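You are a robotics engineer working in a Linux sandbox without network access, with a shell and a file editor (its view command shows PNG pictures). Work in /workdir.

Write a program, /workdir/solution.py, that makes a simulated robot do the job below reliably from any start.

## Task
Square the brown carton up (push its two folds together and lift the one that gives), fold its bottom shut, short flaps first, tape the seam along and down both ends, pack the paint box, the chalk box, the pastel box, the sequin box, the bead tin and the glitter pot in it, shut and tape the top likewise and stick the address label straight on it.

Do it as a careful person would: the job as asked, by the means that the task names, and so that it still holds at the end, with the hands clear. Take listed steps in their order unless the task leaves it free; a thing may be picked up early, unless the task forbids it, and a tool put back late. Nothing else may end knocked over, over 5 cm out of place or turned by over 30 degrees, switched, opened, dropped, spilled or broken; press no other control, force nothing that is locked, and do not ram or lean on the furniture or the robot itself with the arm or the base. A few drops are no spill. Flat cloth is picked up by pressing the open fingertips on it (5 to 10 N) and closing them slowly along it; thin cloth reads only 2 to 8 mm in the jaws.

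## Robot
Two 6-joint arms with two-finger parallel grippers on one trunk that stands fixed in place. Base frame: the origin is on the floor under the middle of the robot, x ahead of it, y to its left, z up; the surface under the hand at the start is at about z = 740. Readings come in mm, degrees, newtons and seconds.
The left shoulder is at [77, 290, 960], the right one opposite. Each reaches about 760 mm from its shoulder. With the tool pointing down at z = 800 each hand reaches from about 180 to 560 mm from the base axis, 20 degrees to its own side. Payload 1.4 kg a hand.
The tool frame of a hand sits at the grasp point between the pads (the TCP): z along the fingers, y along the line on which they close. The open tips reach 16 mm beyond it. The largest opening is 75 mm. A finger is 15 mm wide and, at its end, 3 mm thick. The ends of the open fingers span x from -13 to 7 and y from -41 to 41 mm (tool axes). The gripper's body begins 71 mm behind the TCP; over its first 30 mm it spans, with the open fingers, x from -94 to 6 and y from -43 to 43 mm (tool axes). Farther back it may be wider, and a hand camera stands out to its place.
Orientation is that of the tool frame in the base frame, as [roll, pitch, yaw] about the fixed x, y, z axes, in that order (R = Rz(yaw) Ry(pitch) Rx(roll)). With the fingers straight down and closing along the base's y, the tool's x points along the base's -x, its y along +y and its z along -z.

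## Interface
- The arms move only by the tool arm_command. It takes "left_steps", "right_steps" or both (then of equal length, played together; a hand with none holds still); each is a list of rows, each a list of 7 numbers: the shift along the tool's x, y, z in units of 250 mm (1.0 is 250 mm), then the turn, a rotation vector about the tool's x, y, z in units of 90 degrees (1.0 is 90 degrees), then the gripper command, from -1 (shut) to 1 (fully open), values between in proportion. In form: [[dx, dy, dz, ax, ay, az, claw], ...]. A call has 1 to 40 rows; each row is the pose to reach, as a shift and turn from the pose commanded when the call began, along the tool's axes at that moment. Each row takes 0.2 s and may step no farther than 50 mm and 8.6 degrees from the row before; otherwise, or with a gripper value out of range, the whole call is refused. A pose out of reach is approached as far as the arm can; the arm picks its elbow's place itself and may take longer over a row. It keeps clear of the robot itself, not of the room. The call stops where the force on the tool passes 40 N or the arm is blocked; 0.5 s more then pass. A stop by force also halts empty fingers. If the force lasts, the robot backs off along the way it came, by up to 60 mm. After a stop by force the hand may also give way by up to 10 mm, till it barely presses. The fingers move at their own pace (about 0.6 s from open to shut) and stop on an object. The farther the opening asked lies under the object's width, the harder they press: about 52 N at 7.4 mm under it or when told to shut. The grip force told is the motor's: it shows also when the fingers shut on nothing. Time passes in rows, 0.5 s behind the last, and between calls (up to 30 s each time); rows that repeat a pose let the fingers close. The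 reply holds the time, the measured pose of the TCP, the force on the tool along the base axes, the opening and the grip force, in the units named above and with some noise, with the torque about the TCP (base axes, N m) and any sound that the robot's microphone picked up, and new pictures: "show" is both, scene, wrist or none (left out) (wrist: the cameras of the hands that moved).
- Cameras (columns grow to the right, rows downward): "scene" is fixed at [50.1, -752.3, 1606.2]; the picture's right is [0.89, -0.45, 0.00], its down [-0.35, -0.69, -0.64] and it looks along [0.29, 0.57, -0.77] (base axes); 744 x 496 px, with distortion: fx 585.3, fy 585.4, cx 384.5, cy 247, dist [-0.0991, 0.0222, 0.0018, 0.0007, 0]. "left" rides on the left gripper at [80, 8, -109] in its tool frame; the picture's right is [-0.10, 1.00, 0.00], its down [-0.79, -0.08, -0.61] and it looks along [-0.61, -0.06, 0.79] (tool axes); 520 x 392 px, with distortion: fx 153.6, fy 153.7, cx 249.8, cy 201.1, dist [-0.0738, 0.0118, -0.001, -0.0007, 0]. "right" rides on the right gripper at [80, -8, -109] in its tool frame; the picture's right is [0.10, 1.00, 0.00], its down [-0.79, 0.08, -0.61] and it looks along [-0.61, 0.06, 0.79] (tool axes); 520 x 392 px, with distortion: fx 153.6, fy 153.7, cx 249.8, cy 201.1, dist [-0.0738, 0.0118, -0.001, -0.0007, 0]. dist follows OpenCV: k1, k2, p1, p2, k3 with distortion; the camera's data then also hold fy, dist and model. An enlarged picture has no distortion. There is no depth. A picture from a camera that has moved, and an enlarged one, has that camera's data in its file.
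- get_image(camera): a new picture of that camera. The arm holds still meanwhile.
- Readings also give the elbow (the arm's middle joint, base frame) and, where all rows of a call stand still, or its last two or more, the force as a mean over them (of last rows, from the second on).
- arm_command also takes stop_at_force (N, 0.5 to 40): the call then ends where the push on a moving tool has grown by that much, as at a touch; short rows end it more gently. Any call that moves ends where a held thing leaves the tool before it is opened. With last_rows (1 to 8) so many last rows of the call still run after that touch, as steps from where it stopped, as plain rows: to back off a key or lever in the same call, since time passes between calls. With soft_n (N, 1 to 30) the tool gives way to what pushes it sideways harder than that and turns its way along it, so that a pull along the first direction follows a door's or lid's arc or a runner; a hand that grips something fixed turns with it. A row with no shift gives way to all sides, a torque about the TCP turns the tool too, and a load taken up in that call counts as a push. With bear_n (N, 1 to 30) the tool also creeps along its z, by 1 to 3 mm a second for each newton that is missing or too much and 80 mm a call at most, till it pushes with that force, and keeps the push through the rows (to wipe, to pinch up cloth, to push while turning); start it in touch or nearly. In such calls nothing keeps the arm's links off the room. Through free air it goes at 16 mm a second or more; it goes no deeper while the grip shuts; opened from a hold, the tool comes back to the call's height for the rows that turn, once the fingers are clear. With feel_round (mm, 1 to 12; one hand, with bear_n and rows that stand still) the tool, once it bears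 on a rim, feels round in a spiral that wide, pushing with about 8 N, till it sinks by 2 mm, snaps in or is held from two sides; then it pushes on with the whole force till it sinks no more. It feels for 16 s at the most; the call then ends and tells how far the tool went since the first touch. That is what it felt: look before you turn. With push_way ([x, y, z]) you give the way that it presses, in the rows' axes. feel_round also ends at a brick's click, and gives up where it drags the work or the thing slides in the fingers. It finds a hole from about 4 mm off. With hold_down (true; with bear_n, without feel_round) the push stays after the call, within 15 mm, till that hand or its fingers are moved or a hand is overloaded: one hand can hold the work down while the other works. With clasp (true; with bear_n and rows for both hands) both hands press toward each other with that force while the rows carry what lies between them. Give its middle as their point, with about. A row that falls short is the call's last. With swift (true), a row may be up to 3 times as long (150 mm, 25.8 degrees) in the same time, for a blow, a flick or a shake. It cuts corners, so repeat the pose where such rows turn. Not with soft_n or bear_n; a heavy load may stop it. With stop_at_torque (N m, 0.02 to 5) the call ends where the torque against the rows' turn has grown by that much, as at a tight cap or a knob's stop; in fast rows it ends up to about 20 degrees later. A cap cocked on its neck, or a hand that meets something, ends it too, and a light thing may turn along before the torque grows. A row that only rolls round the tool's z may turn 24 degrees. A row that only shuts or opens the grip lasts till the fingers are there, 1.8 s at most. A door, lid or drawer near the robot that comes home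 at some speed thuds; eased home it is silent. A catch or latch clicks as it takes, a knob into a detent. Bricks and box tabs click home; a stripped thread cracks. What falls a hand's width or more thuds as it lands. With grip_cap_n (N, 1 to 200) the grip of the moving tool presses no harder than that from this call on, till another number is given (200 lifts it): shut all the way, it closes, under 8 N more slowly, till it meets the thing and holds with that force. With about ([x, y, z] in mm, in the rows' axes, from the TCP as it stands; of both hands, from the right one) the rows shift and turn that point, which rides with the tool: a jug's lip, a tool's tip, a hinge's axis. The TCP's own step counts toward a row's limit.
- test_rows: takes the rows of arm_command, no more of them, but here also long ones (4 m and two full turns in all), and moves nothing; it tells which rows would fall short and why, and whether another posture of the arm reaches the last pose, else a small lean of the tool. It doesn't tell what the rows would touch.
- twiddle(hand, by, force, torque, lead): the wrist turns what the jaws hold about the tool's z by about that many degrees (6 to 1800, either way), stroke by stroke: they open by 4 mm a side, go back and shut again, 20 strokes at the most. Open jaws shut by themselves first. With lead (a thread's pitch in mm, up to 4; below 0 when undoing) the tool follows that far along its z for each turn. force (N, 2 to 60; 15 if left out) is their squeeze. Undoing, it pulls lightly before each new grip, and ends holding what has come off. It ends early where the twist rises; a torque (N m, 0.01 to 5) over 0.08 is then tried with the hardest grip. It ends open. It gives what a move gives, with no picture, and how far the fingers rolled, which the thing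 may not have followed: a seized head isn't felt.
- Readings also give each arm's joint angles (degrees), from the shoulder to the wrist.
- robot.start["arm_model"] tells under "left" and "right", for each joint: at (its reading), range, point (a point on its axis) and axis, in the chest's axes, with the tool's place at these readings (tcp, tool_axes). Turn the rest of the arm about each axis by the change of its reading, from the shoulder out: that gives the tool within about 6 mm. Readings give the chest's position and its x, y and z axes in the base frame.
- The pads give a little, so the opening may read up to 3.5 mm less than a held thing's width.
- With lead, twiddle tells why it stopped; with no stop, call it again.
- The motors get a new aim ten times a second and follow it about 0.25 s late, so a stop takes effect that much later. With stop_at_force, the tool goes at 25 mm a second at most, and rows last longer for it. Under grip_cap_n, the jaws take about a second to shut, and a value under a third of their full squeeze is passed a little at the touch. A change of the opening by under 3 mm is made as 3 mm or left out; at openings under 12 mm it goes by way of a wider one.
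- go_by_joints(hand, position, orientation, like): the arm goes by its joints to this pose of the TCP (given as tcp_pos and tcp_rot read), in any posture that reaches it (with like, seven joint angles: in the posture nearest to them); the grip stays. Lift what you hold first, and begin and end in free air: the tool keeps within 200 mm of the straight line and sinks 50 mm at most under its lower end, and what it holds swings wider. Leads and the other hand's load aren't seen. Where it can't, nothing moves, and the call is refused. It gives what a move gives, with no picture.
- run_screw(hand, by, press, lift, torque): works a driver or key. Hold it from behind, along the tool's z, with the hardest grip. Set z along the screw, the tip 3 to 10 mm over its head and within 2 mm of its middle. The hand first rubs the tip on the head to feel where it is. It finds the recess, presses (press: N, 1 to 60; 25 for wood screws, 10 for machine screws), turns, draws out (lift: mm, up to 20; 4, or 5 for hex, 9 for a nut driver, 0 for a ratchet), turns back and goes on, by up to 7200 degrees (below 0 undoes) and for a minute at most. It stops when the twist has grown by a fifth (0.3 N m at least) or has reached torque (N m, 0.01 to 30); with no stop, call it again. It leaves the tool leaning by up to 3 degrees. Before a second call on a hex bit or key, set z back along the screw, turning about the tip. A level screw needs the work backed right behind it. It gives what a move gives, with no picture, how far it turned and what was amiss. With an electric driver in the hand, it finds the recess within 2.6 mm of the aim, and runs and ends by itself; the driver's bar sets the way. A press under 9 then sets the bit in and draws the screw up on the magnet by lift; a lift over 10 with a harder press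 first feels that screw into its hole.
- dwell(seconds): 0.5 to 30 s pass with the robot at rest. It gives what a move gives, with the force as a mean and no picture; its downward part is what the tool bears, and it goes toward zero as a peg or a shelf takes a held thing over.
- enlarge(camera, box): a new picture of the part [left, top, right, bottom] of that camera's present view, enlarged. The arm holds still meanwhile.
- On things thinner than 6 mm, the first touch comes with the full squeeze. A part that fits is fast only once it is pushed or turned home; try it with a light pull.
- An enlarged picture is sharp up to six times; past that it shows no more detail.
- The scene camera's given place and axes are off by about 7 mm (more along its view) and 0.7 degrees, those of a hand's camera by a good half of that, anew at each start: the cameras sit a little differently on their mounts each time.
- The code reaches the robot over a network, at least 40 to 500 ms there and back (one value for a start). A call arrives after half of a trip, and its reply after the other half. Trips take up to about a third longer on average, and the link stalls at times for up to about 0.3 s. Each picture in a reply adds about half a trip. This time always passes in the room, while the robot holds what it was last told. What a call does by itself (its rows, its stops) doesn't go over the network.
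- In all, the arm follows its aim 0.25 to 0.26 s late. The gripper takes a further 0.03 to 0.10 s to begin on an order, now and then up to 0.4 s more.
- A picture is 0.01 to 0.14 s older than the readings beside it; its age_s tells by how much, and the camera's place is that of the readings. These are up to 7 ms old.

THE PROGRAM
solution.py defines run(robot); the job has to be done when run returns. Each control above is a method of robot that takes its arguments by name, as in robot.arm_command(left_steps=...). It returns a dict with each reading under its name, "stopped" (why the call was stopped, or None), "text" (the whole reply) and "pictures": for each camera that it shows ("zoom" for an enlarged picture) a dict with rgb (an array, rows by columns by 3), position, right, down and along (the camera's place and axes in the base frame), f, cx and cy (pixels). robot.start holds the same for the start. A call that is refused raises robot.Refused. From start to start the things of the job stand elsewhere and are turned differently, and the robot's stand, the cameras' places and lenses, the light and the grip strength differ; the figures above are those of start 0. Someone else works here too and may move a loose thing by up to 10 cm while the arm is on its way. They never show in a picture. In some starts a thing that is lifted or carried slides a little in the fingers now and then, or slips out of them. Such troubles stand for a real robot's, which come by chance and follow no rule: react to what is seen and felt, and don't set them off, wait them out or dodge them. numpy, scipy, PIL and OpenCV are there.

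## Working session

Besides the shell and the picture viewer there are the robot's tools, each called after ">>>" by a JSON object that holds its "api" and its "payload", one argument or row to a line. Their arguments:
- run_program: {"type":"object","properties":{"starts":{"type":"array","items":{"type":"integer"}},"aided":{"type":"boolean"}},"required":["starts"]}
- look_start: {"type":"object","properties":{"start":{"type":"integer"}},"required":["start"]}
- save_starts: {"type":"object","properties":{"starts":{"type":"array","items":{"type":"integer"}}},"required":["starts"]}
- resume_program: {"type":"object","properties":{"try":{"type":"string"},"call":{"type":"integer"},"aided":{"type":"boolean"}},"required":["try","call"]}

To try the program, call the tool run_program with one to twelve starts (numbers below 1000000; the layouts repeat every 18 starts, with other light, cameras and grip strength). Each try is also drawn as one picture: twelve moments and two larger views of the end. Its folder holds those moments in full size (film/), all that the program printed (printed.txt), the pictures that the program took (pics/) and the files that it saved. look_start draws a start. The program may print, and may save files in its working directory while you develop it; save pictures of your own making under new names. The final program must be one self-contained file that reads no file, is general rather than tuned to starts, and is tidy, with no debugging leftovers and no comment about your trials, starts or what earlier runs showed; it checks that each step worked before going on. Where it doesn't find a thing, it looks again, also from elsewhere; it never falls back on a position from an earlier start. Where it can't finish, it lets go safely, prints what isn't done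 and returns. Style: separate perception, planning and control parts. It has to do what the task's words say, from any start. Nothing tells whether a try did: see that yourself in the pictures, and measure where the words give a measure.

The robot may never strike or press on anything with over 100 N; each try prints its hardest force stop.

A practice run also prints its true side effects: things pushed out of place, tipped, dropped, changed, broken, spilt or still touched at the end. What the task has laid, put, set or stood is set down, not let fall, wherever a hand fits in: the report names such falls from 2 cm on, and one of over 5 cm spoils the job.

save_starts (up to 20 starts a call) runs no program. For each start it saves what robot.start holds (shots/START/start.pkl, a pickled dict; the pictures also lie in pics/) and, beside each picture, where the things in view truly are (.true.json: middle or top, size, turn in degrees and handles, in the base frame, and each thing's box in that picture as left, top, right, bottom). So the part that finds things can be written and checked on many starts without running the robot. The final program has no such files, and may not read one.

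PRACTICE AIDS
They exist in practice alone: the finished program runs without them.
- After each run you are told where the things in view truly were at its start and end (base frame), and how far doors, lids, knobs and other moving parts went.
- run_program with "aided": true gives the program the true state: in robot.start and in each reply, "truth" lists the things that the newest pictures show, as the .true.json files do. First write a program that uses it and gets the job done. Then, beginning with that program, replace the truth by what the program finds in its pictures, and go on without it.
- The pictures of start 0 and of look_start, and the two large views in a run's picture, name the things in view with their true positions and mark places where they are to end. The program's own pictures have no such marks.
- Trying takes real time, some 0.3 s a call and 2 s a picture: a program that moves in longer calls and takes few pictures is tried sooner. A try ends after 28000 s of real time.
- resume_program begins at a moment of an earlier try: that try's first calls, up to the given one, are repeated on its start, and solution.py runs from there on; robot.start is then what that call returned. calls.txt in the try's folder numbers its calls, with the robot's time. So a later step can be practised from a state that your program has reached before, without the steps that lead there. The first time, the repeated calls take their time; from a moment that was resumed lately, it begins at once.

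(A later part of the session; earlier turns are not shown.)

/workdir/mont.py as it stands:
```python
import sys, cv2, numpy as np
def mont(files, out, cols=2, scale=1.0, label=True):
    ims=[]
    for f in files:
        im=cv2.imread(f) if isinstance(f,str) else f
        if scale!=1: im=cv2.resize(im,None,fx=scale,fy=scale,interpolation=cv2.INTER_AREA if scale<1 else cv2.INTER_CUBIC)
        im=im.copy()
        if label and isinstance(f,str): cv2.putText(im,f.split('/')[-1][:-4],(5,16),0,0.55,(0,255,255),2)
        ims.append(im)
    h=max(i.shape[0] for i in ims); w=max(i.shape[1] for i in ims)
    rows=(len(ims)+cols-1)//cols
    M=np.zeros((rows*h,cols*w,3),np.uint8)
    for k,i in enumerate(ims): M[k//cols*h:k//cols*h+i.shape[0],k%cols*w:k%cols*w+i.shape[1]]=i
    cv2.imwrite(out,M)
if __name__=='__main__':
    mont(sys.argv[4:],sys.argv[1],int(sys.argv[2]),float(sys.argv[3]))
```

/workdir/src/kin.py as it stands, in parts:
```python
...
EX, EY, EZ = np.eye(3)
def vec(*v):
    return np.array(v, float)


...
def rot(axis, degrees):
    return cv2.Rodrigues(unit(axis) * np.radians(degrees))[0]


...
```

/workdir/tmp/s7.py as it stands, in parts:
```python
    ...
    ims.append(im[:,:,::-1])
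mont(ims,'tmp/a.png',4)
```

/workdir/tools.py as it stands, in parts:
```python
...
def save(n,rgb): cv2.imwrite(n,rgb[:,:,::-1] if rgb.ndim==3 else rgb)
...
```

```bash
cd /workdir && cat src/kin.py src/cam0.py src/ctl0.py src/dev.py exp/cal4.py exp/g0.py exp/c0.py
```

```text
import numpy as np
import cv2
from scipy.spatial.transform import Rotation, Slerp
from scipy.optimize import least_squares

# ------------------------------------------------------------------ geometry
EX, EY, EZ = np.eye(3)


def vec(*v):
    return np.array(v, float)


def unit(v):
    v = np.asarray(v, float)
    return v / np.linalg.norm(v)


def rot(axis, degrees):
    return cv2.Rodrigues(unit(axis) * np.radians(degrees))[0]


def rotvec(R):
    """Rotation vector in degrees."""
    return np.degrees(Rotation.from_matrix(R).as_rotvec())


def from_rotvec(degrees):
    return cv2.Rodrigues(np.radians(np.asarray(degrees, float)))[0]


def pose(p=(0, 0, 0), R=np.eye(3)):
    T = np.eye(4)
    T[:3, :3], T[:3, 3] = R, p
    return T


def inv(T):
    return pose(-T[:3, :3].T @ T[:3, 3], T[:3, :3].T)


def apply(T, points):
    return np.asarray(points, float) @ T[:3, :3].T + T[:3, 3]


def shifted(T, d):
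    return pose(T[:3, 3] + np.asarray(d, float), T[:3, :3])


def about(point, axis, degrees):
    """The motion that turns round an axis through a point."""
    R = rot(axis, degrees)
    return pose(np.asarray(point, float) - R @ point, R)


def aim(z, x):
    """The orientation with this z axis and its x axis as near to x as can be."""
    z = unit(z)
    x = unit(np.asarray(x, float) - z * np.dot(x, z))
    return np.column_stack([x, np.cross(z, x), z])


def between(A, B, s):
    turn = from_rotvec(s * rotvec(A[:3, :3].T @ B[:3, :3]))
    return pose(A[:3, 3] + s * (B[:3, 3] - A[:3, 3]), A[:3, :3] @ turn)


def gap(A, B):
    """Distance (mm) and angle (degrees) between two poses."""
    return np.linalg.norm(A[:3, 3] - B[:3, 3]), np.linalg.norm(rotvec(A[:3, :3].T @ B[:3, :3]))


def wrap(degrees, period=360.0):
    return (degrees + period / 2) % period - period / 2


def heading(v):
    return np.degrees(np.arctan2(v[1], v[0]))


# ---------------------------------------------------------------- kinematics
SIDE = {'left': 1.0, 'right': -1.0}
JOINT_RANGE = np.array([[-148, 173], [-88, 118], [2, 175], [-88, 88], [2, 178], [-118, 118]], float)
UPPER_ARM, FOREARM, WRIST = 264.0, vec(245.0, 0, 60.0), 74.0
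HAND = vec(166.3, 0, -44.0)
TOOL_AXES = np.array([[0, 0, 1], [0, 1, 0], [-1, 0, 0]], float)


def link_frames(hand, q):
    """Frames of the six links and of the tool."""
    s = SIDE[hand]
    steps = [pose((60, 300 * s, 960), rot(EZ, -s * q[0])), pose((20, 0, 0), rot(EY, q[1])),
             pose((0, 0, UPPER_ARM), rot(EY, q[2] - 90)), pose(FOREARM, rot(EY, q[3])),
             pose((WRIST, 0, 0), rot(EZ, s * (q[4] - 90))), pose(R=rot(EX, -s * q[5])), pose(HAND, TOOL_AXES)]
    frames = [steps[0]]
    for step in steps[1:]:
        frames.append(frames[-1] @ step)
    return frames


def forward(hand, q):
    return link_frames(hand, q)[-1]


def postures(hand, T):
    """All joint angles that give the tool this pose, whatever the joints' ranges."""
    s = SIDE[hand]
    R = T[:3, :3] @ TOOL_AXES.T
    w = T[:3, 3] - R @ HAND - vec(60, 300 * s, 960)
    found = []
    for turn in (0.0, 180.0):
        azimuth = wrap(heading(w) + turn)
        back = rot(EZ, -azimuth)
        M, centre = back @ R, back @ w
        pitch = np.degrees(np.arctan2(-M[2, 0], M[0, 0]))
        yaw = np.degrees(np.arcsin(np.clip(M[1, 0], -1, 1)))
        roll = np.degrees(np.arctan2(-M[1, 2], M[1, 1]))
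        x = centre[0] - 20 - WRIST * np.cos(np.radians(pitch))
        z = centre[2] + WRIST * np.sin(np.radians(pitch))
        reach, fore = np.hypot(x, z), np.linalg.norm(FOREARM)
        c = (reach ** 2 - UPPER_ARM ** 2 - fore ** 2) / (2 * UPPER_ARM * fore)
        if abs(c) > 1:
            continue
        bend = np.arccos(c)
        q2 = np.degrees(np.arctan2(x, z) - np.arctan2(fore * np.sin(bend), UPPER_ARM + fore * np.cos(bend)))
        q3 = np.degrees(bend + np.arctan2(FOREARM[2], FOREARM[0]))
        found.append(vec(-s * azimuth, wrap(q2), q3, wrap(pitch - q2 - q3 + 90), 90 + s * yaw, -s * roll))
    return found


def joint_margin(q):
    return min((q - JOINT_RANGE[:, 0]).min(), (JOINT_RANGE[:, 1] - q).min())


def inverse(hand, T):
    """The posture with the most room to the joints' ends, and that room in degrees."""
    found = postures(hand, T)
    if not found:
        return None, -180.0
    q = max(found, key=joint_margin)
    return q, joint_margin(q)

class View:
    """A picture with its camera."""

    def __init__(self, picture, T=None):
        self.rgb = np.asarray(picture['rgb'], np.uint8)
        self.K = np.array([[picture['f'], 0, picture['cx']], [0, picture.get('fy', picture['f']), picture['cy']], [0, 0, 1.0]])
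        self.T = pose(picture['position'], aim(picture['along'], picture['right'])) if T is None else T
        if picture.get('dist') is not None:
            self.rgb = cv2.undistort(self.rgb, self.K, np.asarray(picture['dist'], float))
        self.size = self.rgb.shape[1::-1]

    def project(self, points):
        c = apply(inv(self.T), points)
        z = np.where(c[..., 2:] > 1, c[..., 2:], np.nan)
        return c[..., :2] / z * self.K[[0, 1], [0, 1]] + self.K[:2, 2]

    def rays(self, pixels):
        xy = (np.asarray(pixels, float) - self.K[:2, 2]) / self.K[[0, 1], [0, 1]]
        return np.concatenate([xy, np.ones_like(xy[..., :1])], -1) @ self.T[:3, :3].T

    def on_plane(self, pixels, plane):
        d, o = self.rays(pixels), self.T[:3, 3]
        return o + d * (np.dot(plane[:3, 3] - o, plane[:3, 2]) / (d @ plane[:3, 2]))[..., None]

    def flatten(self, plane, lo, hi, step=1.0, image=None):
        x, y = np.meshgrid(np.arange(lo[0], hi[0], step), np.arange(lo[1], hi[1], step))
        uv = np.nan_to_num(self.project(apply(plane, np.stack([x, y, 0 * x], -1))), nan=-9).astype(np.float32)
        return cv2.remap(self.rgb if image is None else image, uv, None, cv2.INTER_LINEAR)

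def level(z):
    return pose((0, 0, z))

# ------------------------------------------------------------------- control
LINK_MASSES = [(1, (0, 0, 132), 1.47), (2, (122, 0, 50), 0.98), (3, (50, 0, 10), 0.47), (4, (10, 0, 0), 0.4), (5, (70, 0, 0), 0.7)]


def gravity_torques(hand, q):
    frames, s = link_frames(hand, q), SIDE[hand]
    axes = [-s * EZ, EY, EY, EY, s * EZ, -s * EX]
    torques = np.zeros(6)
    for link, centre, mass in LINK_MASSES:
        p = apply(frames[link], centre)
        for j in range(link + 1):
            a, r = frames[j][:3, :3] @ axes[j], p - frames[j][:3, 3]
            torques[j] += 9.81e-3 * mass * (a[1] * r[0] - a[0] * r[1])
    return torques


STIFFNESS = vec(80, 80, 80, 10, 10, 10)


def jacobian(hand, q):
    """Row j: the tool's motion (m, rad) for a radian of joint j."""
    frames, s = link_frames(hand, q), SIDE[hand]
    axes = np.array([f[:3, :3] @ a for f, a in zip(frames, [-s * EZ, EY, EY, EY, s * EZ, -s * EX])])
    arms = np.array([frames[-1][:3, 3] - f[:3, 3] for f in frames[:6]]) / 1000
    return np.hstack([np.cross(axes, arms), axes])


class ArmModel:
    def __init__(self, hand):
        self.hand, self.offset, self.mount = hand, np.zeros(6), np.eye(4)

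    def error(self, q):
        t = gravity_torques(self.hand, q)
        return self.offset + vec(0, 0.02, 0.04, 0.05, 0, 0) * t + vec(0, 0.1, 0.1, 0.15, 0.36, 0) * np.tanh(t / 0.1)

    def to_true(self, T):
        q, _ = inverse(self.hand, T)
        return T if q is None else forward(self.hand, q + self.error(q))

    def to_reading(self, T):
        q, m = inverse(self.hand, T)
        if q is None: raise ValueError('out of reach %s' % T[:3, 3])
        return forward(self.hand, q - self.error(q))


class Rig:
    """The two arms: sends paths as rows and keeps track of what was commanded and read."""

    def __init__(self, robot):
        self.robot = robot; self.raw = {}
        self.read, self.q, self.force, self.opening, self.aimed = {}, {}, {}, {}, {}
        self.model = {h: ArmModel(h) for h in SIDE}
        dev_calibration(self)
        if 'left_tcp_pos' in robot.start: self.take(robot.start)
        else: self.opening = dict(left=0, right=0)
        self.aimed, self.cmd, self.push = dict(self.read), dict(self.raw), {h: np.zeros(6) for h in SIDE}
        self.claw = {h: float(np.clip(self.opening[h] / 37.5 - 1, -1, 1)) for h in SIDE}
        robot.attach(self)

    def take(self, reply):
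        self.reply = reply
        for h in SIDE:
            if h + '_tcp_pos' in reply:
                R = Rotation.from_euler('xyz', reply[h + '_tcp_rot'], degrees=True).as_matrix()
                self.raw[h] = pose(reply[h + '_tcp_pos'], R); self.read[h] = self.model[h].to_true(self.raw[h])
                self.q[h] = np.delete(reply[h + '_joint angles'], 2)
                self.force[h] = np.array(reply.get(h + '_mean force', reply[h + '_wrist_force']))
                self.opening[h] = reply[h + '_opening']
        return reply

    def command_for(self, hand, T, push):
        q, m = inverse(hand, T)
        if q is None: raise ValueError('out of reach %s' % T[:3, 3])
        if m < 1: say('   !! margin', hand, m, q)
        return forward(hand, q - self.model[hand].error(q) + np.degrees(jacobian(hand, q) @ push / STIFFNESS))

    def jump(self, hand, T):
        C = self.command_for(hand, T, np.zeros(6))
        rpy = Rotation.from_matrix(C[:3, :3]).as_euler('xyz', degrees=True)
        self.take(self.robot.go_by_joints(hand=hand, position=C[:3, 3].tolist(), orientation=rpy.tolist()))
        self.aimed[hand], self.cmd[hand], self.push[hand] = T, C, np.zeros(6)
        if self.reply['stopped']: self.aimed[hand], self.cmd[hand] = self.read[hand], self.raw[hand]; say('JUMP STOP', self.reply['stopped'])
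        say('jump', hand, self.reply['stopped'], self.read[hand][:3, 3] - T[:3, 3])
        return self.reply

    def move(self, step=30.0, turn=7.0, hold=0, claw=None, **kw):
        paths = {h: kw.pop(h) for h in SIDE if h in kw}
        def norm(w):
            T, f = w if isinstance(w, tuple) else (w, np.zeros(6))
            f = np.asarray(f, float)
            return T, (f if len(f) == 6 else np.r_[f, np.cross(T[:3, 2] * 0.014, f)])
        paths = {h: [(self.aimed[h], self.push[h])] + [norm(w) for w in (p if isinstance(p, list) else [p])] for h, p in paths.items()}
        if claw is not None:
            for h in paths:
                self.claw[h] = claw.get(h, self.claw[h]) if isinstance(claw, dict) else claw
        rows = {h: [] for h in paths}
        for k in range(1, len(next(iter(paths.values())))):
            gaps = [gap(p[k - 1][0], p[k][0]) for p in paths.values()] + [gap(self.cmd[h] if k == 1 else self.command_for(h, *p[k - 1]), self.command_for(h, *p[k])) for h, p in paths.items()]
            n = int(max(max(d / step, a / turn) for d, a in gaps) + 0.999) or 1
            for h, p in paths.items():
                rows[h] += [(between(p[k - 1][0], p[k][0], i / n), p[k - 1][1] + (p[k][1] - p[k - 1][1]) * i / n) for i in range(1, n + 1)]
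        for h in rows:
            rows[h] += rows[h][-1:] * hold
        total = len(next(iter(rows.values())))
        for first in range(0, total, 40):
            steps, cmds = {}, {}
            for h in rows:
                cmds[h] = [self.command_for(h, *w) for w in rows[h][first:first + 40]]
                local = [inv(self.cmd[h]) @ C for C in cmds[h]]
                steps[h + '_steps'] = [[*(D[:3, 3] / 250), *(rotvec(D[:3, :3]) / 90), self.claw[h]] for D in local]
            self.take(self.robot.arm_command(**steps, **kw))
            for h in rows:
                if self.reply['stopped']:
                    self.aimed[h], self.cmd[h], self.push[h] = self.read[h], self.raw[h], np.zeros(6)
                else:
                    (self.aimed[h], self.push[h]), self.cmd[h] = rows[h][first:first + 40][-1], cmds[h][-1]
            if self.reply['stopped']:
                break
        extra = [l for l in self.reply['text'].split('\n') if not l.startswith(('stops so far', 't:', 'left_', 'right_', 'chest', 'left joints', 'right joints'))]
        for h in rows:
            G = rows[h][-1][0]
            say('move', self.robot.n(), h[0], self.read[h][:3, 3].round(), 'err', (self.read[h][:3, 3] - G[:3, 3]).round(), '%.0fd' % gap(self.read[h], G)[1], 'F', self.force[h], 'o', self.opening[h], extra or '')
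        return self.reply

    def grip(self, hand, width, **kw):
        return self.move(**{hand: (self.aimed[hand], self.push[hand])}, claw=float(np.clip(width / 37.5 - 1, -1, 1)), hold=3, **kw)


    def look(self, cam, box=None, at=None, size=None, name=None):
        if at is not None:
            p = self.robot.start['pictures'][cam] if cam == 'scene' and 'scene' in self.robot.start['pictures'] else None
            if cam == 'scene':
                p = SCENE; T = pose(p['position'], aim(p['along'], p['right']))
            else:
                s = SIDE[cam]; p = dict(f=153.6, cx=250, cy=201); T = self.read[cam] @ pose((80, 8 * s, -109), aim(vec(-0.61, -0.06 * s, 0.79), vec(-0.1 * s, 1, 0)))
            c = apply(inv(T), at); u = c[:2] / c[2] * p['f'] + (p['cx'], p['cy']); r = size / 2 / c[2] * p['f']
            W, H = (744, 496) if cam == 'scene' else (520, 392)
            box = [max(0, u[0] - r), max(0, u[1] - r * H / W), min(W, u[0] + r), min(H, u[1] + r * H / W)]
        if box is None: box = [0, 0, 744, 496] if cam == 'scene' else [0, 0, 520, 392]
        r = self.robot.enlarge(camera=cam, box=[int(b) for b in box]); v = View(r['pictures']['zoom'])
        if cam != 'scene': v.T = self.read[cam] @ inv(self.raw[cam]) @ v.T @ self.model[cam].mount
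        self.n = getattr(self, 'n', 0) + 1
        name = 'v%02d_%s' % (self.n, name or cam)
        cv2.imwrite(name + '.png', v.rgb[:, :, ::-1]); pickle.dump((v.T, v.K, dict(self.read)), open(name + '.pkl', 'wb'))
        return v
import pickle, traceback, base64, zlib, copy
np.set_printoptions(precision=1,suppress=True,linewidth=170)
_logf=open('dev.txt','w')
def say(*a):
    print(*a,file=_logf,flush=True)
RESUME=None
class Rec:
    """dev only: records all calls."""
    def __init__(self, robot):
        self.robot=robot; self.start=robot.start; self.Refused=robot.Refused; self.log=[('start',{},self.strip(robot.start))]; self.states={}; self.rig=None
        self.base=RESUME[0] if RESUME else 0
    def n(self): return self.base+len(self.log)-1
    def strip(self,r):
        d={k:v for k,v in r.items() if k not in('pictures',)}
        d['pictures']={c:{k:v for k,v in p.items() if k!='rgb'} for c,p in (r.get('pictures') or {}).items()}
        return d
    def snap(self):
        if self.rig: self.states[self.n()]=copy.deepcopy({k:getattr(self.rig,k) for k in ('aimed','cmd','push','claw','read','raw','q','force','opening','memo')})
    def attach(self,rig):
        self.rig=rig; rig.memo={}
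        if RESUME: rig.__dict__.update(pickle.loads(zlib.decompress(base64.b64decode(RESUME[1]))))
    def __getattr__(self,name):
        f=getattr(self.robot,name)
        def g(**kw):
            self.snap(); r=f(**kw); self.log.append((name,kw,self.strip(r))); return r
        return g
    def save(self):
        self.snap(); pickle.dump(self.log,open('log.pkl','wb')); pickle.dump(self.states,open('states.pkl','wb'))
def run(robot):
    robot=Rec(robot)
    try: experiment(robot)
    except Exception: say(traceback.format_exc()); print('EXC',traceback.format_exc()[-400:])
    finally: robot.save()
def look_pose(hand,eye,target,roll=0):
    s=SIDE[hand]
    along=unit(np.array(target,float)-eye)
    best=None
    for r in range(-180,180,15):
        Rc=aim(along,rot(along,r)@np.cross(along,vec(0.01,0,1)))
        Ct=aim(vec(-0.61,-0.06*s,0.79),vec(-0.1*s,1,0))
        T=pose(eye,Rc)@inv(pose((80,8*s,-109),Ct))
        q,m=inverse(hand,T)
        sc=min(m,15)-abs(wrap(r-roll))*0.05
        if best is None or sc>best[0]: best=(sc,T,m)
    return best[1],best[2]
SCENE=dict(position=[-28.8,-765.7,1527.5],right=[0.6766,-0.7364,0],along=[0.5484,0.5038,-0.6674],f=627.3,cx=384.5,cy=247)
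def dev_calibration(rig):
    rig.model['left'].offset=vec(0.19,0.0,0.1,1.5,-0.03,0.36); rig.model['left'].mount=pose((0,1.8,2),from_rotvec((0.25,0,-0.03)))
    rig.model['right'].offset=vec(-0.44,-0.45,1.1,0.5,-0.65,-1.4); rig.model['right'].mount=pose((0.6,-2.7,-3.6),from_rotvec((0.2,-0.33,-0.3)))
DOWN=aim(-EZ,-EX)
def truth(rig,name=None):
    t={k['name']:k for k in rig.robot.get_image(camera='scene')['truth']}
    return t if name is None else t.get(name)
def tell(rig,cam='scene'):
    t={k['name']:k for k in rig.robot.get_image(camera=cam)['truth']}
    ab=lambda n:''.join(w[0] for w in n.split()[2:4]) or 'C'
    say('   TRUTH',' '.join('%s:%s'%(ab(n), round(k['now']) if 'now' in k else (k.get('centre'),k['yaw'],k.get('tilt'))) for n,k in sorted(t.items()) if ('carton' in n or 'gun' in n) and 'inside' not in n))
    return t
def grasp(beta,X=-192,Z=0):
    b=np.radians(beta); return pose((X,32.5,Z),aim(vec(np.sin(b),0,-np.cos(b)),vec(-np.cos(b),0,-np.sin(b))))
def gun(p,t,al):
    a=np.radians(al); X=-np.cos(a)*t-np.sin(a)*EZ; Z=np.cross(EZ,t)
    return pose(p,np.column_stack([X,np.cross(Z,X),Z]))
def tell2(rig,cam='scene',keys=('gun','tape')):
    t={k['name']:k for k in rig.robot.get_image(camera=cam)['truth']}
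    for n,k in t.items():
        if any(w in n for w in keys): say('   T',{a:b for a,b in k.items() if a not in('box',)})
    return t
def held(P,H,F=(0,0,0),at=(0,0,0),w=4.3):
    T=P@H; F=np.asarray(F,float); W=vec(0,0,w)
    return T,np.r_[F+W,(np.cross(apply(P,at)-T[:3,3],F)+np.cross(apply(P,(-110,42,-4))-T[:3,3],W))/1000]
def where(rig,H,t=None):
    P=rig.read['right']@inv(H); s='   roller %s'%P[:3,3]
    t=tell2(rig,keys=('tape s','strip','piece')) if t is None else t
    g=t.get('red tape gun'); say(s,'alpha %.0f'%np.degrees(np.arctan2(-P[2,0],P[2,1])),'centre err',g and inv(P)[:3,:3]@(vec(*g['centre'])-apply(P,(-141.5,50.5,0))), 'handle',g and 'handles' in g and apply(inv(P),g['handles'][0]),[n for n in t if 'tape' in n and 'gun' not in n and 'measure' not in n],'carton',t.get('brown carton',{}).get('centre'))
def gtruth(rig):
    for cam in ('scene','left','right'):
        t={k['name']:k for k in rig.robot.get_image(camera=cam)['truth']}
        g=t.get('red tape gun')
        if g and 'handles' in g: return g,t
    return None,t
def fitgun(g,P0):
    def res(x):
        P=pose(P0[:3,3]+x[:3],from_rotvec(x[3:])@P0[:3,:3])
        return np.r_[apply(P,(-141.5,50.5,0))-g['centre'],apply(P,(-235,32.5,0))-g['handles'][0],2*(np.degrees(np.arccos(P[2,2]))-g['tilt']),2*wrap(heading(P[:2,0])-g['yaw'])*np.hypot(*P[:2,0]),0.05*x[3:]]
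    x=least_squares(res,np.zeros(6)).x
    return pose(P0[:3,3]+x[:3],from_rotvec(x[3:])@P0[:3,:3])
def where(rig,H):
    P0=rig.read['right']@inv(H); g,t=gtruth(rig)
    if g is None: say('   no gun truth'); return H
    P=fitgun(g,P0)
    say('   roller',P[:3,3],'alpha %.0f'%np.degrees(np.arctan2(-P[2,0],P[2,1])),'tilt',g['tilt'],'vs read',P[:3,3]-P0[:3,3],[n for n in t if 'tape' in n and 'gun' not in n and 'measure' not in n],'carton',t.get('brown carton',{}).get('centre'))
    return inv(P)@rig.read['right']
def flaps(rig,cams=('scene',)):
    t={}
    for cam in cams: t.update({k['name']:k for k in rig.robot.get_image(camera=cam)['truth']})
    ab=lambda n:''.join(w[0] for w in n.split()[2:4]) or 'C'
    say('   TRUTH',' '.join('%s:%s'%(ab(n), round(k['now']) if 'now' in k else (k.get('centre'),k['yaw'],k.get('tilt'))) for n,k in sorted(t.items()) if 'carton' in n and 'inside' not in n))
    return t
def tip(p,R): return pose(np.asarray(p,float)-R[:,2]*16,R)
def clasp_hand(h,C,pitch,off,gam=35,half=121.7,sg=-1):
    s=SIDE[h]; d=rot(EY,pitch)@EX; n=-s*EY; g=np.radians(gam)
    return C@tip(-n*(half+off),aim(np.cos(g)*n+np.sin(g)*d,sg*d))
```

View /workdir/start0/pics/000_scene.png

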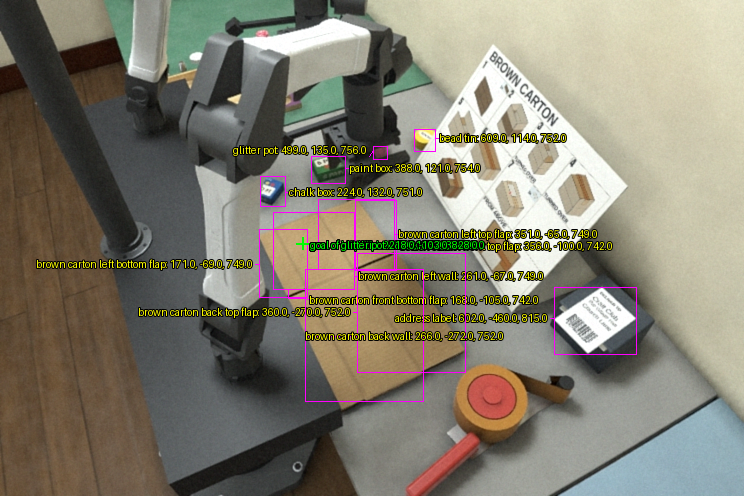

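View /workdir/tmp/sheet.png

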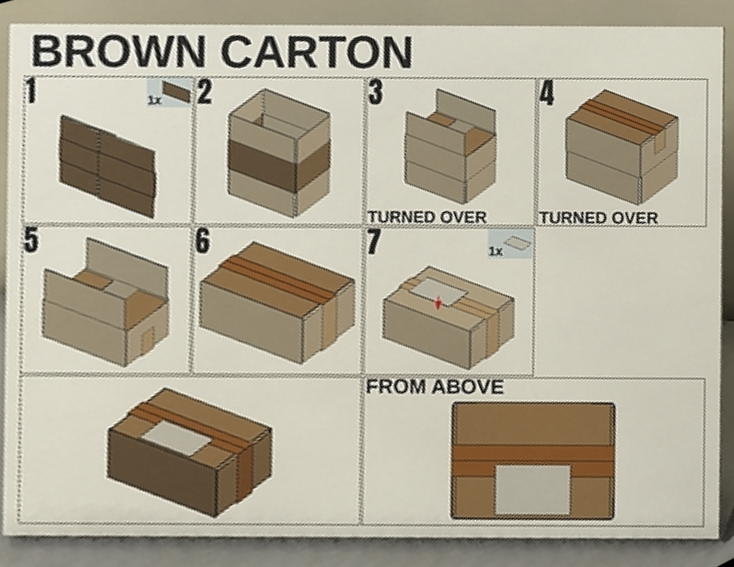

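```bash
cd /workdir && python3 -c "
import json,glob
for f in sorted(glob.glob('shots/4/*true.json')+glob.glob('shots/4/pics/*true.json')+glob.glob('pics/*true.json'))[:3]:
    print(f)
    d=json.load(open(f))
    for k in (d if isinstance(d,list) else d.get('things',d)): print('  ',{a:b for a,b in k.items() if a!='box'})
"; ls shots/4 runs; cat exp/e4.py exp/e5.py exp/e6.py exp/e7.py exp/e11.py
```

```text
shots/4/pics/000_left.true.json
   {'name': 'brown carton', 'centre': [441.0, -61.0, 742.0], 'size': [240.0, 101.0, 4.0], 'yaw': -110.0, 'tilt': 0, 'foot_top_z': [740.0, 743.0]}
   {'name': 'paint box', 'centre': [465.0, 187.0, 754.0], 'size': [90.0, 45.0, 28.0], 'yaw': 158.0, 'tilt': 0, 'foot_top_z': [740.0, 768.0]}
   {'name': 'brown carton inside', 'top': [400.0, -45.0, 828.0], 'size': [228.0, 158.0], 'yaw': -110.0}
   {'name': 'chalk box', 'centre': [345.0, 187.0, 751.0], 'size': [85.0, 52.0, 22.0], 'yaw': -102.0, 'tilt': 0, 'foot_top_z': [740.0, 762.0]}
   {'name': 'pastel box', 'centre': [447.0, 299.0, 750.0], 'size': [75.0, 48.0, 20.0], 'yaw': -51.0, 'tilt': 0, 'foot_top_z': [740.0, 760.0]}
   {'name': 'sequin box', 'centre': [589.0, 113.0, 752.0], 'size': [60.0, 45.0, 24.0], 'yaw': 129.0, 'tilt': 0, 'foot_top_z': [740.0, 764.0]}
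   {'name': 'bead tin', 'centre': [569.0, 216.0, 752.0], 'size': [52.0, 52.0, 24.0], 'yaw': -116.0, 'tilt': 0, 'foot_top_z': [740.0, 764.0]}
   {'name': 'glitter pot', 'centre': [677.0, 190.0, 756.0], 'size': [42.0, 42.0, 32.0], 'yaw': 167.0, 'tilt': 0, 'foot_top_z': [740.0, 772.0]}
   {'name': 'address label', 'centre': [681.0, -525.0, 815.0], 'size': [76.0, 114.0, 0.0], 'yaw': -95.0, 'tilt': 0, 'foot_top_z': [814.0, 816.0]}
   {'name': 'wooden gift tray', 'centre': [350.0, 480.0, 755.0], 'size': [237.0, 313.0, 30.0], 'yaw': -90.0, 'tilt': 0, 'foot_top_z': [740.0, 770.0]}
   {'name': 'round tape measure', 'centre': [394.0, 658.0, 752.0], 'size': [45.0, 45.0, 24.0], 'yaw': 90.0, 'tilt': 0, 'foot_top_z': [740.0, 764.0]}
   {'name': 'brown carton back bottom flap', 'centre': [294.0, -187.0, 752.0], 'handles': [[248.0, -211.0, 752.0]], 'moves': 'turns', 'axis': [-0.35, -0.94, 0.0], 'pivot': [334.0, -202.0, 752.0], 'now': 0.0, 'shut_open': [90.0, 0.0]}
   {'name': 'ribbon roll', 'centre': [220.0, 658.0, 753.0], 'size': [52.0, 52.0, 26.0], 'yaw': 90.0, 'tilt': 0, 'foot_top_z': [740.0, 766.0]}
   {'name': 'needle case', 'centre': [451.0, 658.0, 763.0], 'size': [14.0, 14.0, 46.0], 'yaw': 90.0, 'tilt': 0, 'foot_top_z': [740.0, 786.0]}
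   {'name': 'brown carton right bottom flap', 'centre': [285.0, -221.0, 745.0], 'handles': [[262.0, -183.0, 744.0]], 'moves': 'turns', 'axis': [0.35, 0.94, -0.03], 'pivot': [326.0, -236.0, 745.0], 'now': -0.0, 'shut_open': [90.0, 0.0]}
   {'name': 'brown carton back wall', 'centre': [382.0, -220.0, 752.0], 'moves': 'turns', 'axis': [-0.94, 0.35, 0.0], 'pivot': [340.0, -332.0, 750.0], 'now': 178.0, 'shut_open': [90.0, 0.0]}
shots/4/pics/000_right.true.json
   {'name': 'brown carton', 'centre': [441.0, -61.0, 742.0], 'size': [240.0, 101.0, 4.0], 'yaw': -110.0, 'tilt': 0, 'foot_top_z': [740.0, 743.0]}
   {'name': 'paint box', 'centre': [465.0, 187.0, 754.0], 'size': [90.0, 45.0, 28.0], 'yaw': 158.0, 'tilt': 0, 'foot_top_z': [740.0, 768.0]}
   {'name': 'brown carton inside', 'top': [400.0, -45.0, 828.0], 'size': [228.0, 158.0], 'yaw': -110.0}
   {'name': 'chalk box', 'centre': [345.0, 187.0, 751.0], 'size': [85.0, 52.0, 22.0], 'yaw': -102.0, 'tilt': 0, 'foot_top_z': [740.0, 762.0]}
   {'name': 'pastel box', 'centre': [447.0, 299.0, 750.0], 'size': [75.0, 48.0, 20.0], 'yaw': -51.0, 'tilt': 0, 'foot_top_z': [740.0, 760.0]}
   {'name': 'sequin box', 'centre': [589.0, 113.0, 752.0], 'size': [60.0, 45.0, 24.0], 'yaw': 129.0, 'tilt': 0, 'foot_top_z': [740.0, 764.0]}
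   {'name': 'bead tin', 'centre': [569.0, 216.0, 752.0], 'size': [52.0, 52.0, 24.0], 'yaw': -116.0, 'tilt': 0, 'foot_top_z': [740.0, 764.0]}
   {'name': 'glitter pot', 'centre': [677.0, 190.0, 756.0], 'size': [42.0, 42.0, 32.0], 'yaw': 167.0, 'tilt': 0, 'foot_top_z': [740.0, 772.0]}
   {'name': 'address label', 'centre': [681.0, -525.0, 815.0], 'size': [76.0, 114.0, 0.0], 'yaw': -95.0, 'tilt': 0, 'foot_top_z': [814.0, 816.0]}
   {'name': 'wooden gift tray', 'centre': [350.0, 480.0, 755.0], 'size': [237.0, 313.0, 30.0], 'yaw': -90.0, 'tilt': 0, 'foot_top_z': [740.0, 770.0]}
   {'name': 'round tape measure', 'centre': [394.0, 658.0, 752.0], 'size': [45.0, 45.0, 24.0], 'yaw': 90.0, 'tilt': 0, 'foot_top_z': [740.0, 764.0]}
   {'name': 'brown carton back bottom flap', 'centre': [294.0, -187.0, 752.0], 'handles': [[248.0, -211.0, 752.0]], 'moves': 'turns', 'axis': [-0.35, -0.94, 0.0], 'pivot': [334.0, -202.0, 752.0], 'now': 0.0, 'shut_open': [90.0, 0.0]}
   {'name': 'ribbon roll', 'centre': [220.0, 658.0, 753.0], 'size': [52.0, 52.0, 26.0], 'yaw': 90.0, 'tilt': 0, 'foot_top_z': [740.0, 766.0]}
   {'name': 'needle case', 'centre': [451.0, 658.0, 763.0], 'size': [14.0, 14.0, 46.0], 'yaw': 90.0, 'tilt': 0, 'foot_top_z': [740.0, 786.0]}
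   {'name': 'brown carton right bottom flap', 'centre': [285.0, -221.0, 745.0], 'handles': [[262.0, -183.0, 744.0]], 'moves': 'turns', 'axis': [0.35, 0.94, -0.03], 'pivot': [326.0, -236.0, 745.0], 'now': -0.0, 'shut_open': [90.0, 0.0]}
   {'name': 'brown carton back wall', 'centre': [382.0, -220.0, 752.0], 'moves': 'turns', 'axis': [-0.94, 0.35, 0.0], 'pivot': [340.0, -332.0, 750.0], 'now': 178.0, 'shut_open': [90.0, 0.0]}
shots/4/pics/000_scene.true.json
   {'name': 'brown carton', 'centre': [441.0, -61.0, 742.0], 'size': [240.0, 101.0, 4.0], 'yaw': -110.0, 'tilt': 0, 'foot_top_z': [740.0, 743.0]}
   {'name': 'paint box', 'centre': [465.0, 187.0, 754.0], 'size': [90.0, 45.0, 28.0], 'yaw': 158.0, 'tilt': 0, 'foot_top_z': [740.0, 768.0]}
   {'name': 'brown carton inside', 'top': [400.0, -45.0, 828.0], 'size': [228.0, 158.0], 'yaw': -110.0}
   {'name': 'chalk box', 'centre': [345.0, 187.0, 751.0], 'size': [85.0, 52.0, 22.0], 'yaw': -102.0, 'tilt': 0, 'foot_top_z': [740.0, 762.0]}
   {'name': 'pastel box', 'centre': [447.0, 299.0, 750.0], 'size': [75.0, 48.0, 20.0], 'yaw': -51.0, 'tilt': 0, 'foot_top_z': [740.0, 760.0]}
   {'name': 'sequin box', 'centre': [589.0, 113.0, 752.0], 'size': [60.0, 45.0, 24.0], 'yaw': 129.0, 'tilt': 0, 'foot_top_z': [740.0, 764.0]}
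   {'name': 'bead tin', 'centre': [569.0, 216.0, 752.0], 'size': [52.0, 52.0, 24.0], 'yaw': -116.0, 'tilt': 0, 'foot_top_z': [740.0, 764.0]}
   {'name': 'glitter pot', 'centre': [677.0, 190.0, 756.0], 'size': [42.0, 42.0, 32.0], 'yaw': 167.0, 'tilt': 0, 'foot_top_z': [740.0, 772.0]}
   {'name': 'address label', 'centre': [681.0, -525.0, 815.0], 'size': [76.0, 114.0, 0.0], 'yaw': -95.0, 'tilt': 0, 'foot_top_z': [814.0, 816.0]}
   {'name': 'wooden gift tray', 'centre': [350.0, 480.0, 755.0], 'size': [237.0, 313.0, 30.0], 'yaw': -90.0, 'tilt': 0, 'foot_top_z': [740.0, 770.0]}
   {'name': 'round tape measure', 'centre': [394.0, 658.0, 752.0], 'size': [45.0, 45.0, 24.0], 'yaw': 90.0, 'tilt': 0, 'foot_top_z': [740.0, 764.0]}
   {'name': 'brown carton back bottom flap', 'centre': [294.0, -187.0, 752.0], 'handles': [[248.0, -211.0, 752.0]], 'moves': 'turns', 'axis': [-0.35, -0.94, 0.0], 'pivot': [334.0, -202.0, 752.0], 'now': 0.0, 'shut_open': [90.0, 0.0]}
   {'name': 'ribbon roll', 'centre': [220.0, 658.0, 753.0], 'size': [52.0, 52.0, 26.0], 'yaw': 90.0, 'tilt': 0, 'foot_top_z': [740.0, 766.0]}
   {'name': 'needle case', 'centre': [451.0, 658.0, 763.0], 'size': [14.0, 14.0, 46.0], 'yaw': 90.0, 'tilt': 0, 'foot_top_z': [740.0, 786.0]}
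   {'name': 'brown carton right bottom flap', 'centre': [285.0, -221.0, 745.0], 'handles': [[262.0, -183.0, 744.0]], 'moves': 'turns', 'axis': [0.35, 0.94, -0.03], 'pivot': [326.0, -236.0, 745.0], 'now': -0.0, 'shut_open': [90.0, 0.0]}
   {'name': 'brown carton back wall', 'centre': [382.0, -220.0, 752.0], 'moves': 'turns', 'axis': [-0.94, 0.35, 0.0], 'pivot': [340.0, -332.0, 750.0], 'now': 178.0, 'shut_open': [90.0, 0.0]}
runs:
002_start4
003_start4
004_start4
005_start4
006_start4
007_start4
008_start4
009_start4
010_start4
011_start4
012_start4
013_start4
014_start4
015_start4
016_start4
017_start4
018_start4
019_start4
020_start4
021_start4
022_start4
023_start4
024_start4

shots/4:
pics
start.pkl
def experiment(robot):
    rig=Rig(robot)
    C=pose((441,-61,740),rot(EZ,-110+90))   # x: tube axis to the top flaps, y: to the left
    a,u=C[:3,0],C[:3,1]
    def hand(h,y,z,tilt,x=0):
        s=SIDE[h]; R=aim(-EZ*np.cos(np.radians(tilt))-s*u*np.sin(np.radians(tilt))+a*(0.45 if s>0 else 0.1),-a)
        return pose(apply(C,(x,y,z))-R[:,2]*16,R)
    tip=lambda h:apply(inv(C)@rig.read[h],(0,0,16))
    rig.jump('left',hand('left',150,120,35)); rig.jump('right',hand('right',-315,120,35))
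    rig.move(left=hand('left',140,20,35),right=hand('right',-310,25,35),claw=-1)
    rig.move(left=(hand('left',135,0,35),-EZ*3),right=(hand('right',-305,0,35),-EZ*2),step=8,hold=1)
    rig.move(left=(hand('left',124,0,35),-EZ*3-u*3),right=(hand('right',-294,3,35),u*3),step=5,hold=1)
    say(tip('left'),tip('right'))
    yl=tip('left')[1]; yr=tip('right')[1]
    rig.move(left=(hand('left',yl,0,35),-EZ*3-u*6),right=(hand('right',yr+2,40,35),u*6+EZ*1),step=8,hold=1)
    tell(rig)
    for F in [15,20,25,30,34,37]:
        d=unit(u*410-EZ*38)
        rig.move(left=(hand('left',yl,0,35),-EZ*3-d*F),right=(hand('right',yr+2,40,35),d*F+EZ*1),step=8,hold=2)
        say(F,tip('left'),tip('right')); t=tell(rig)
        if t['brown carton back wall']['now']<174 or rig.reply['stopped']: break
    rig.look('scene',at=apply(C,(0,-80,60)),size=700); rig.look('left'); rig.look('right')
    for th in [20,30,45,60,75,90,105,115]:
        t=np.radians(th); r=168; F=min(F,F*0.2/np.sin(t)+2)
        p=vec(0,-120-r*np.cos(t),r*np.sin(t)); d=C[:3,:3]@unit(vec(0,120,0)-p)
        rig.move(left=(hand('left',yl,0,35),-EZ*3-u*F),right=(hand('right',p[1]+yl-124-2,p[2]-5,35+th*0.2),d*F),step=8,hold=2)
        tell(rig)
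        if th in(45,115): rig.look('scene',at=apply(C,(0,-80,60)),size=700)
    rig.move(right=shifted(rig.aimed['right'],-u*90+EZ*30),left=rig.aimed['left'],step=10)
    tell(rig)
    rig.move(right=shifted(rig.aimed['right'],-u*90+EZ*30),left=shifted(rig.aimed['left'],u*30+EZ*100),step=10)
    tell(rig);rig.look('scene',at=apply(C,(0,-80,60)),size=700)
def experiment(robot):
    rig=Rig(robot)
    C=pose((398,-90,740),rot(EZ,-105+90))   # x: tube axis to the top flaps, y: to the left
    a,u=C[:3,0],C[:3,1]
    def hand(h,y,z,tilt,x=0):
        s=SIDE[h]; R=aim(-EZ*np.cos(np.radians(tilt))-s*u*np.sin(np.radians(tilt))+a*(0.45 if s>0 else 0.1),-a)
        return pose(apply(C,(x,y,z))-R[:,2]*16,R)
    def wall(th,r=155,off=4):
        t=np.radians(th); return hand('right',-120-r*np.cos(t)-off*np.sin(t),r*np.sin(t)-off*np.cos(t),np.interp(th,[50,90,130,170],[65,55,35,10]))
    for top in [140,152,165]:
        rig.move(left=hand('left',140,40,55),right=shifted(wall(45),(0,0,40)))
        rig.move(left=hand('left',124,4,55),right=wall(45),step=10)
        rig.move(right=[wall(t) for t in range(50,126,5)],step=10); tell(rig)
        rig.move(left=hand('left',200,10,55),right=wall(130),step=10);rig.move(left=hand('left',330,130,30))
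        rig.move(right=[wall(t) for t in range(130,top+1,2)],step=10,hold=3); tell(rig)
        if top==152: rig.look('scene',at=apply(C,(0,0,60)),size=700)
        rig.move(right=[wall(t) for t in range(top,44,-5)],step=10); t=tell(rig)
        robot.dwell(seconds=10); t=tell(rig)
        c=t.get('brown carton')
        if c: C=pose((*c['centre'][:2],740),rot(EZ,c['yaw']+90)); a,u=C[:3,0],C[:3,1]
    rig.move(right=shifted(rig.aimed['right'],(0,-50,100)))
    robot.dwell(seconds=30); tell(rig);rig.look('scene',at=apply(C,(0,0,60)),size=700)
def experiment(robot):
    rig=Rig(robot)
    G=pose((446,-473,769),rot(EZ,23))@pose((141.5,-50.5,0)); H=grasp(40,-195,-2)
    back=pose((0,0,-90))
    rig.jump('right',shifted(G@H,(0,0,130)))
    rig.look('right',at=apply(G,(-140,50,0)),size=500)
    rig.move(right=shifted(G@H,(0,0,45)),claw=0.3)
    rig.move(right=G@H,step=10,hold=2)
    rig.grip('right',0); tell2(rig)
    rig.look('scene',at=apply(G,(-140,50,0)),size=500); rig.look('right')
    W=vec(0,0,4)
    rig.move(right=(shifted(G@H,(0,0,80)),W),step=10,hold=3); tell2(rig)
    say('expected centre',apply(rig.read['right']@inv(H),(-141.5,50.5,0)))
    rig.look('scene',at=apply(G,(-140,50,80)),size=500); rig.look('right')
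    robot.dwell(seconds=10); tell2(rig)
    t=-rot(EZ,15)@EX; c=vec(410,-160,762)
    P=gun(c-t*60+EZ*60,t,55)
    rig.move(right=[(between(rig.aimed['right'],P@H,0.5),W),(P@H,W)],step=20,turn=5,hold=2); tell2(rig)
    say('expected centre',apply(rig.read['right']@inv(H),(-141.5,50.5,0)))
    rig.look('scene',at=apply(P,(-140,50,0)),size=600); rig.look('right')
    L,m=look_pose('left',vec(420,130,900),apply(P,(-60,30,0))); say(m)
    rig.jump('left',L); rig.look('left',at=apply(P,(-60,30,0)),size=350)
def experiment(robot):
    rig=Rig(robot); H=grasp(40,-195,-2); rig.claw['right']=-1
    t=-rot(EZ,15)@EX; c=vec(410,-160,762)
    g=lambda s,z,al,f=0:held(gun(c+t*s+EZ*z,t,al),H,-EZ*f,w=3.5)
    rig.jump('right',g(-70,70,55)[0])
    R=aim(vec(0.3,-0.8,-0.9),vec(-1,0,0))
    Lp=lambda z:pose(vec(420,-20,z)-R[:,2]*16,R)
    rig.jump('left',Lp(830))
    rig.move(left=[Lp(760),(Lp(749),-EZ*12)],step=15,claw=-1)
    for c,al,f in [(vec(425,-130,764),55,16),(vec(410,-190,764),30,10),(vec(390,-250,764),75,20)]:
        rig.move(right=g(-60,30,al),step=10,hold=2); H=where(rig,H)
        rig.move(right=g(-60,10,al),step=10,hold=2); H=where(rig,H)
        rig.move(right=[g(-60,0,al),g(-60,0,al,f)],step=3,hold=10); where(rig,H)
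        for s in (-50,-30,20):
            rig.move(right=g(s,0,al,f),step=3,hold=1); where(rig,H)
        rig.move(right=g(25,30,al),step=5,hold=1); where(rig,H)
        rig.look('left',at=c,size=300); rig.look('scene',at=c,size=400)
def experiment(robot):
    rig=Rig(robot); c=None
    for gam,p0,sg,F,claw in [(35,35,-1,8,1)]:
        c=truth(rig,'brown carton') or c
        C=pose((*c['centre'][:2],835),rot(EZ,c['yaw']+90))
        def both(C,off,f): return {h:(clasp_hand(h,C,p0,off,gam,sg=sg),-SIDE[h]*C[:3,1]*f) for h in SIDE}
        for h in SIDE: rig.jump(h,shifted(clasp_hand(h,C,p0,70,gam,sg=sg),(0,0,80)))
        rig.move(**both(C,25,0),step=15,claw=claw); rig.move(**both(C,3,F),step=5,hold=2)
        for h in SIDE: rig.look(h,at=rig.read[h][:3,3],size=170)
        for z in (5,10,20,30):
            rig.move(**both(shifted(C,(0,0,z)),3,F),step=3,hold=1); flaps(rig)
        for h in SIDE: rig.look(h,at=rig.read[h][:3,3],size=170)
        rig.move(**both(C,3,F),step=5); rig.move(**both(C,30,0),step=8)
        rig.move(**both(shifted(C,(0,0,30)),30,0),step=3,hold=1)
```

```bash
cd /workdir && ls tmp | head -50 && cat > tmp/lay.py <<'EOF'
from tools import *
ims=[]
for s in range(18):
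    t={}
    for c in ('scene','left','right'):
        d=json.load(open(f'shots/{s}/pics/000_{c}.true.json'))
        for k in (d if isinstance(d,list) else d['things']): t[k['name']]=k
    im=np.full((300,420,3),255,np.uint8); sc=0.28
    P=lambda p:(int(210-p[1]*sc),int(280-p[0]*sc))
    for g in range(0,900,100): cv2.line(im,P((g,-750)),P((g,750)),(235,235,235),1)
    for g in range(-700,800,100): cv2.line(im,P((0,g)),P((900,g)),(235,235,235) if g else (180,180,180),1)
    def rect(c,sz,yaw,col):
        pts=[P(vec(*c[:2])+rot(EZ,yaw)[:2,:2]@vec(a*sz[0]/2,b*sz[1]/2)) for a,b in((1,1),(1,-1),(-1,-1),(-1,1))]
        cv2.polylines(im,[np.array(pts)],True,col,1)
    for n,k in t.items():
        if n=='brown carton':
            c=vec(*k['centre'])+rot(EZ,k['yaw'])@vec(85,0,0); rect(c,(410,271),k['yaw'],(150,90,0))
        elif 'carton' in n: pass
        elif 'size' in k and 'centre' in k:
            col=(255,0,0) if 'gun' in n else (0,0,255) if 'label' in n else (0,150,0) if any(w in n for w in('paint box','chalk box','pastel box','sequin box','bead tin','glitter pot')) else (120,120,120)
            rect(k['centre'],k['size'],k['yaw'],col)
            if 'handles' in k: cv2.circle(im,P(k['handles'][0]),3,col,-1)
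    for y in(-300,300): cv2.circle(im,P((60,y)),10,(0,0,0),1)
    cv2.putText(im,str(s),(5,15),0,0.5,(0,0,0),1)
    ims.append(im)
save('tmp/a.png',np.vstack([np.hstack(ims[i:i+4]+[np.full_like(ims[0],255)]*(4-len(ims[i:i+4]))) for i in range(0,18,4)]))
EOF
./py tmp/lay.py
```

```text
a.png
b.png
cal.pkl
dry
k.py
k1.py
k2.py
l.py
m0.png
m1.png
m2.png
s1.py
s2.py
s3.py
s4.py
s5.py
s6.py
s7.py
sheet.png
```

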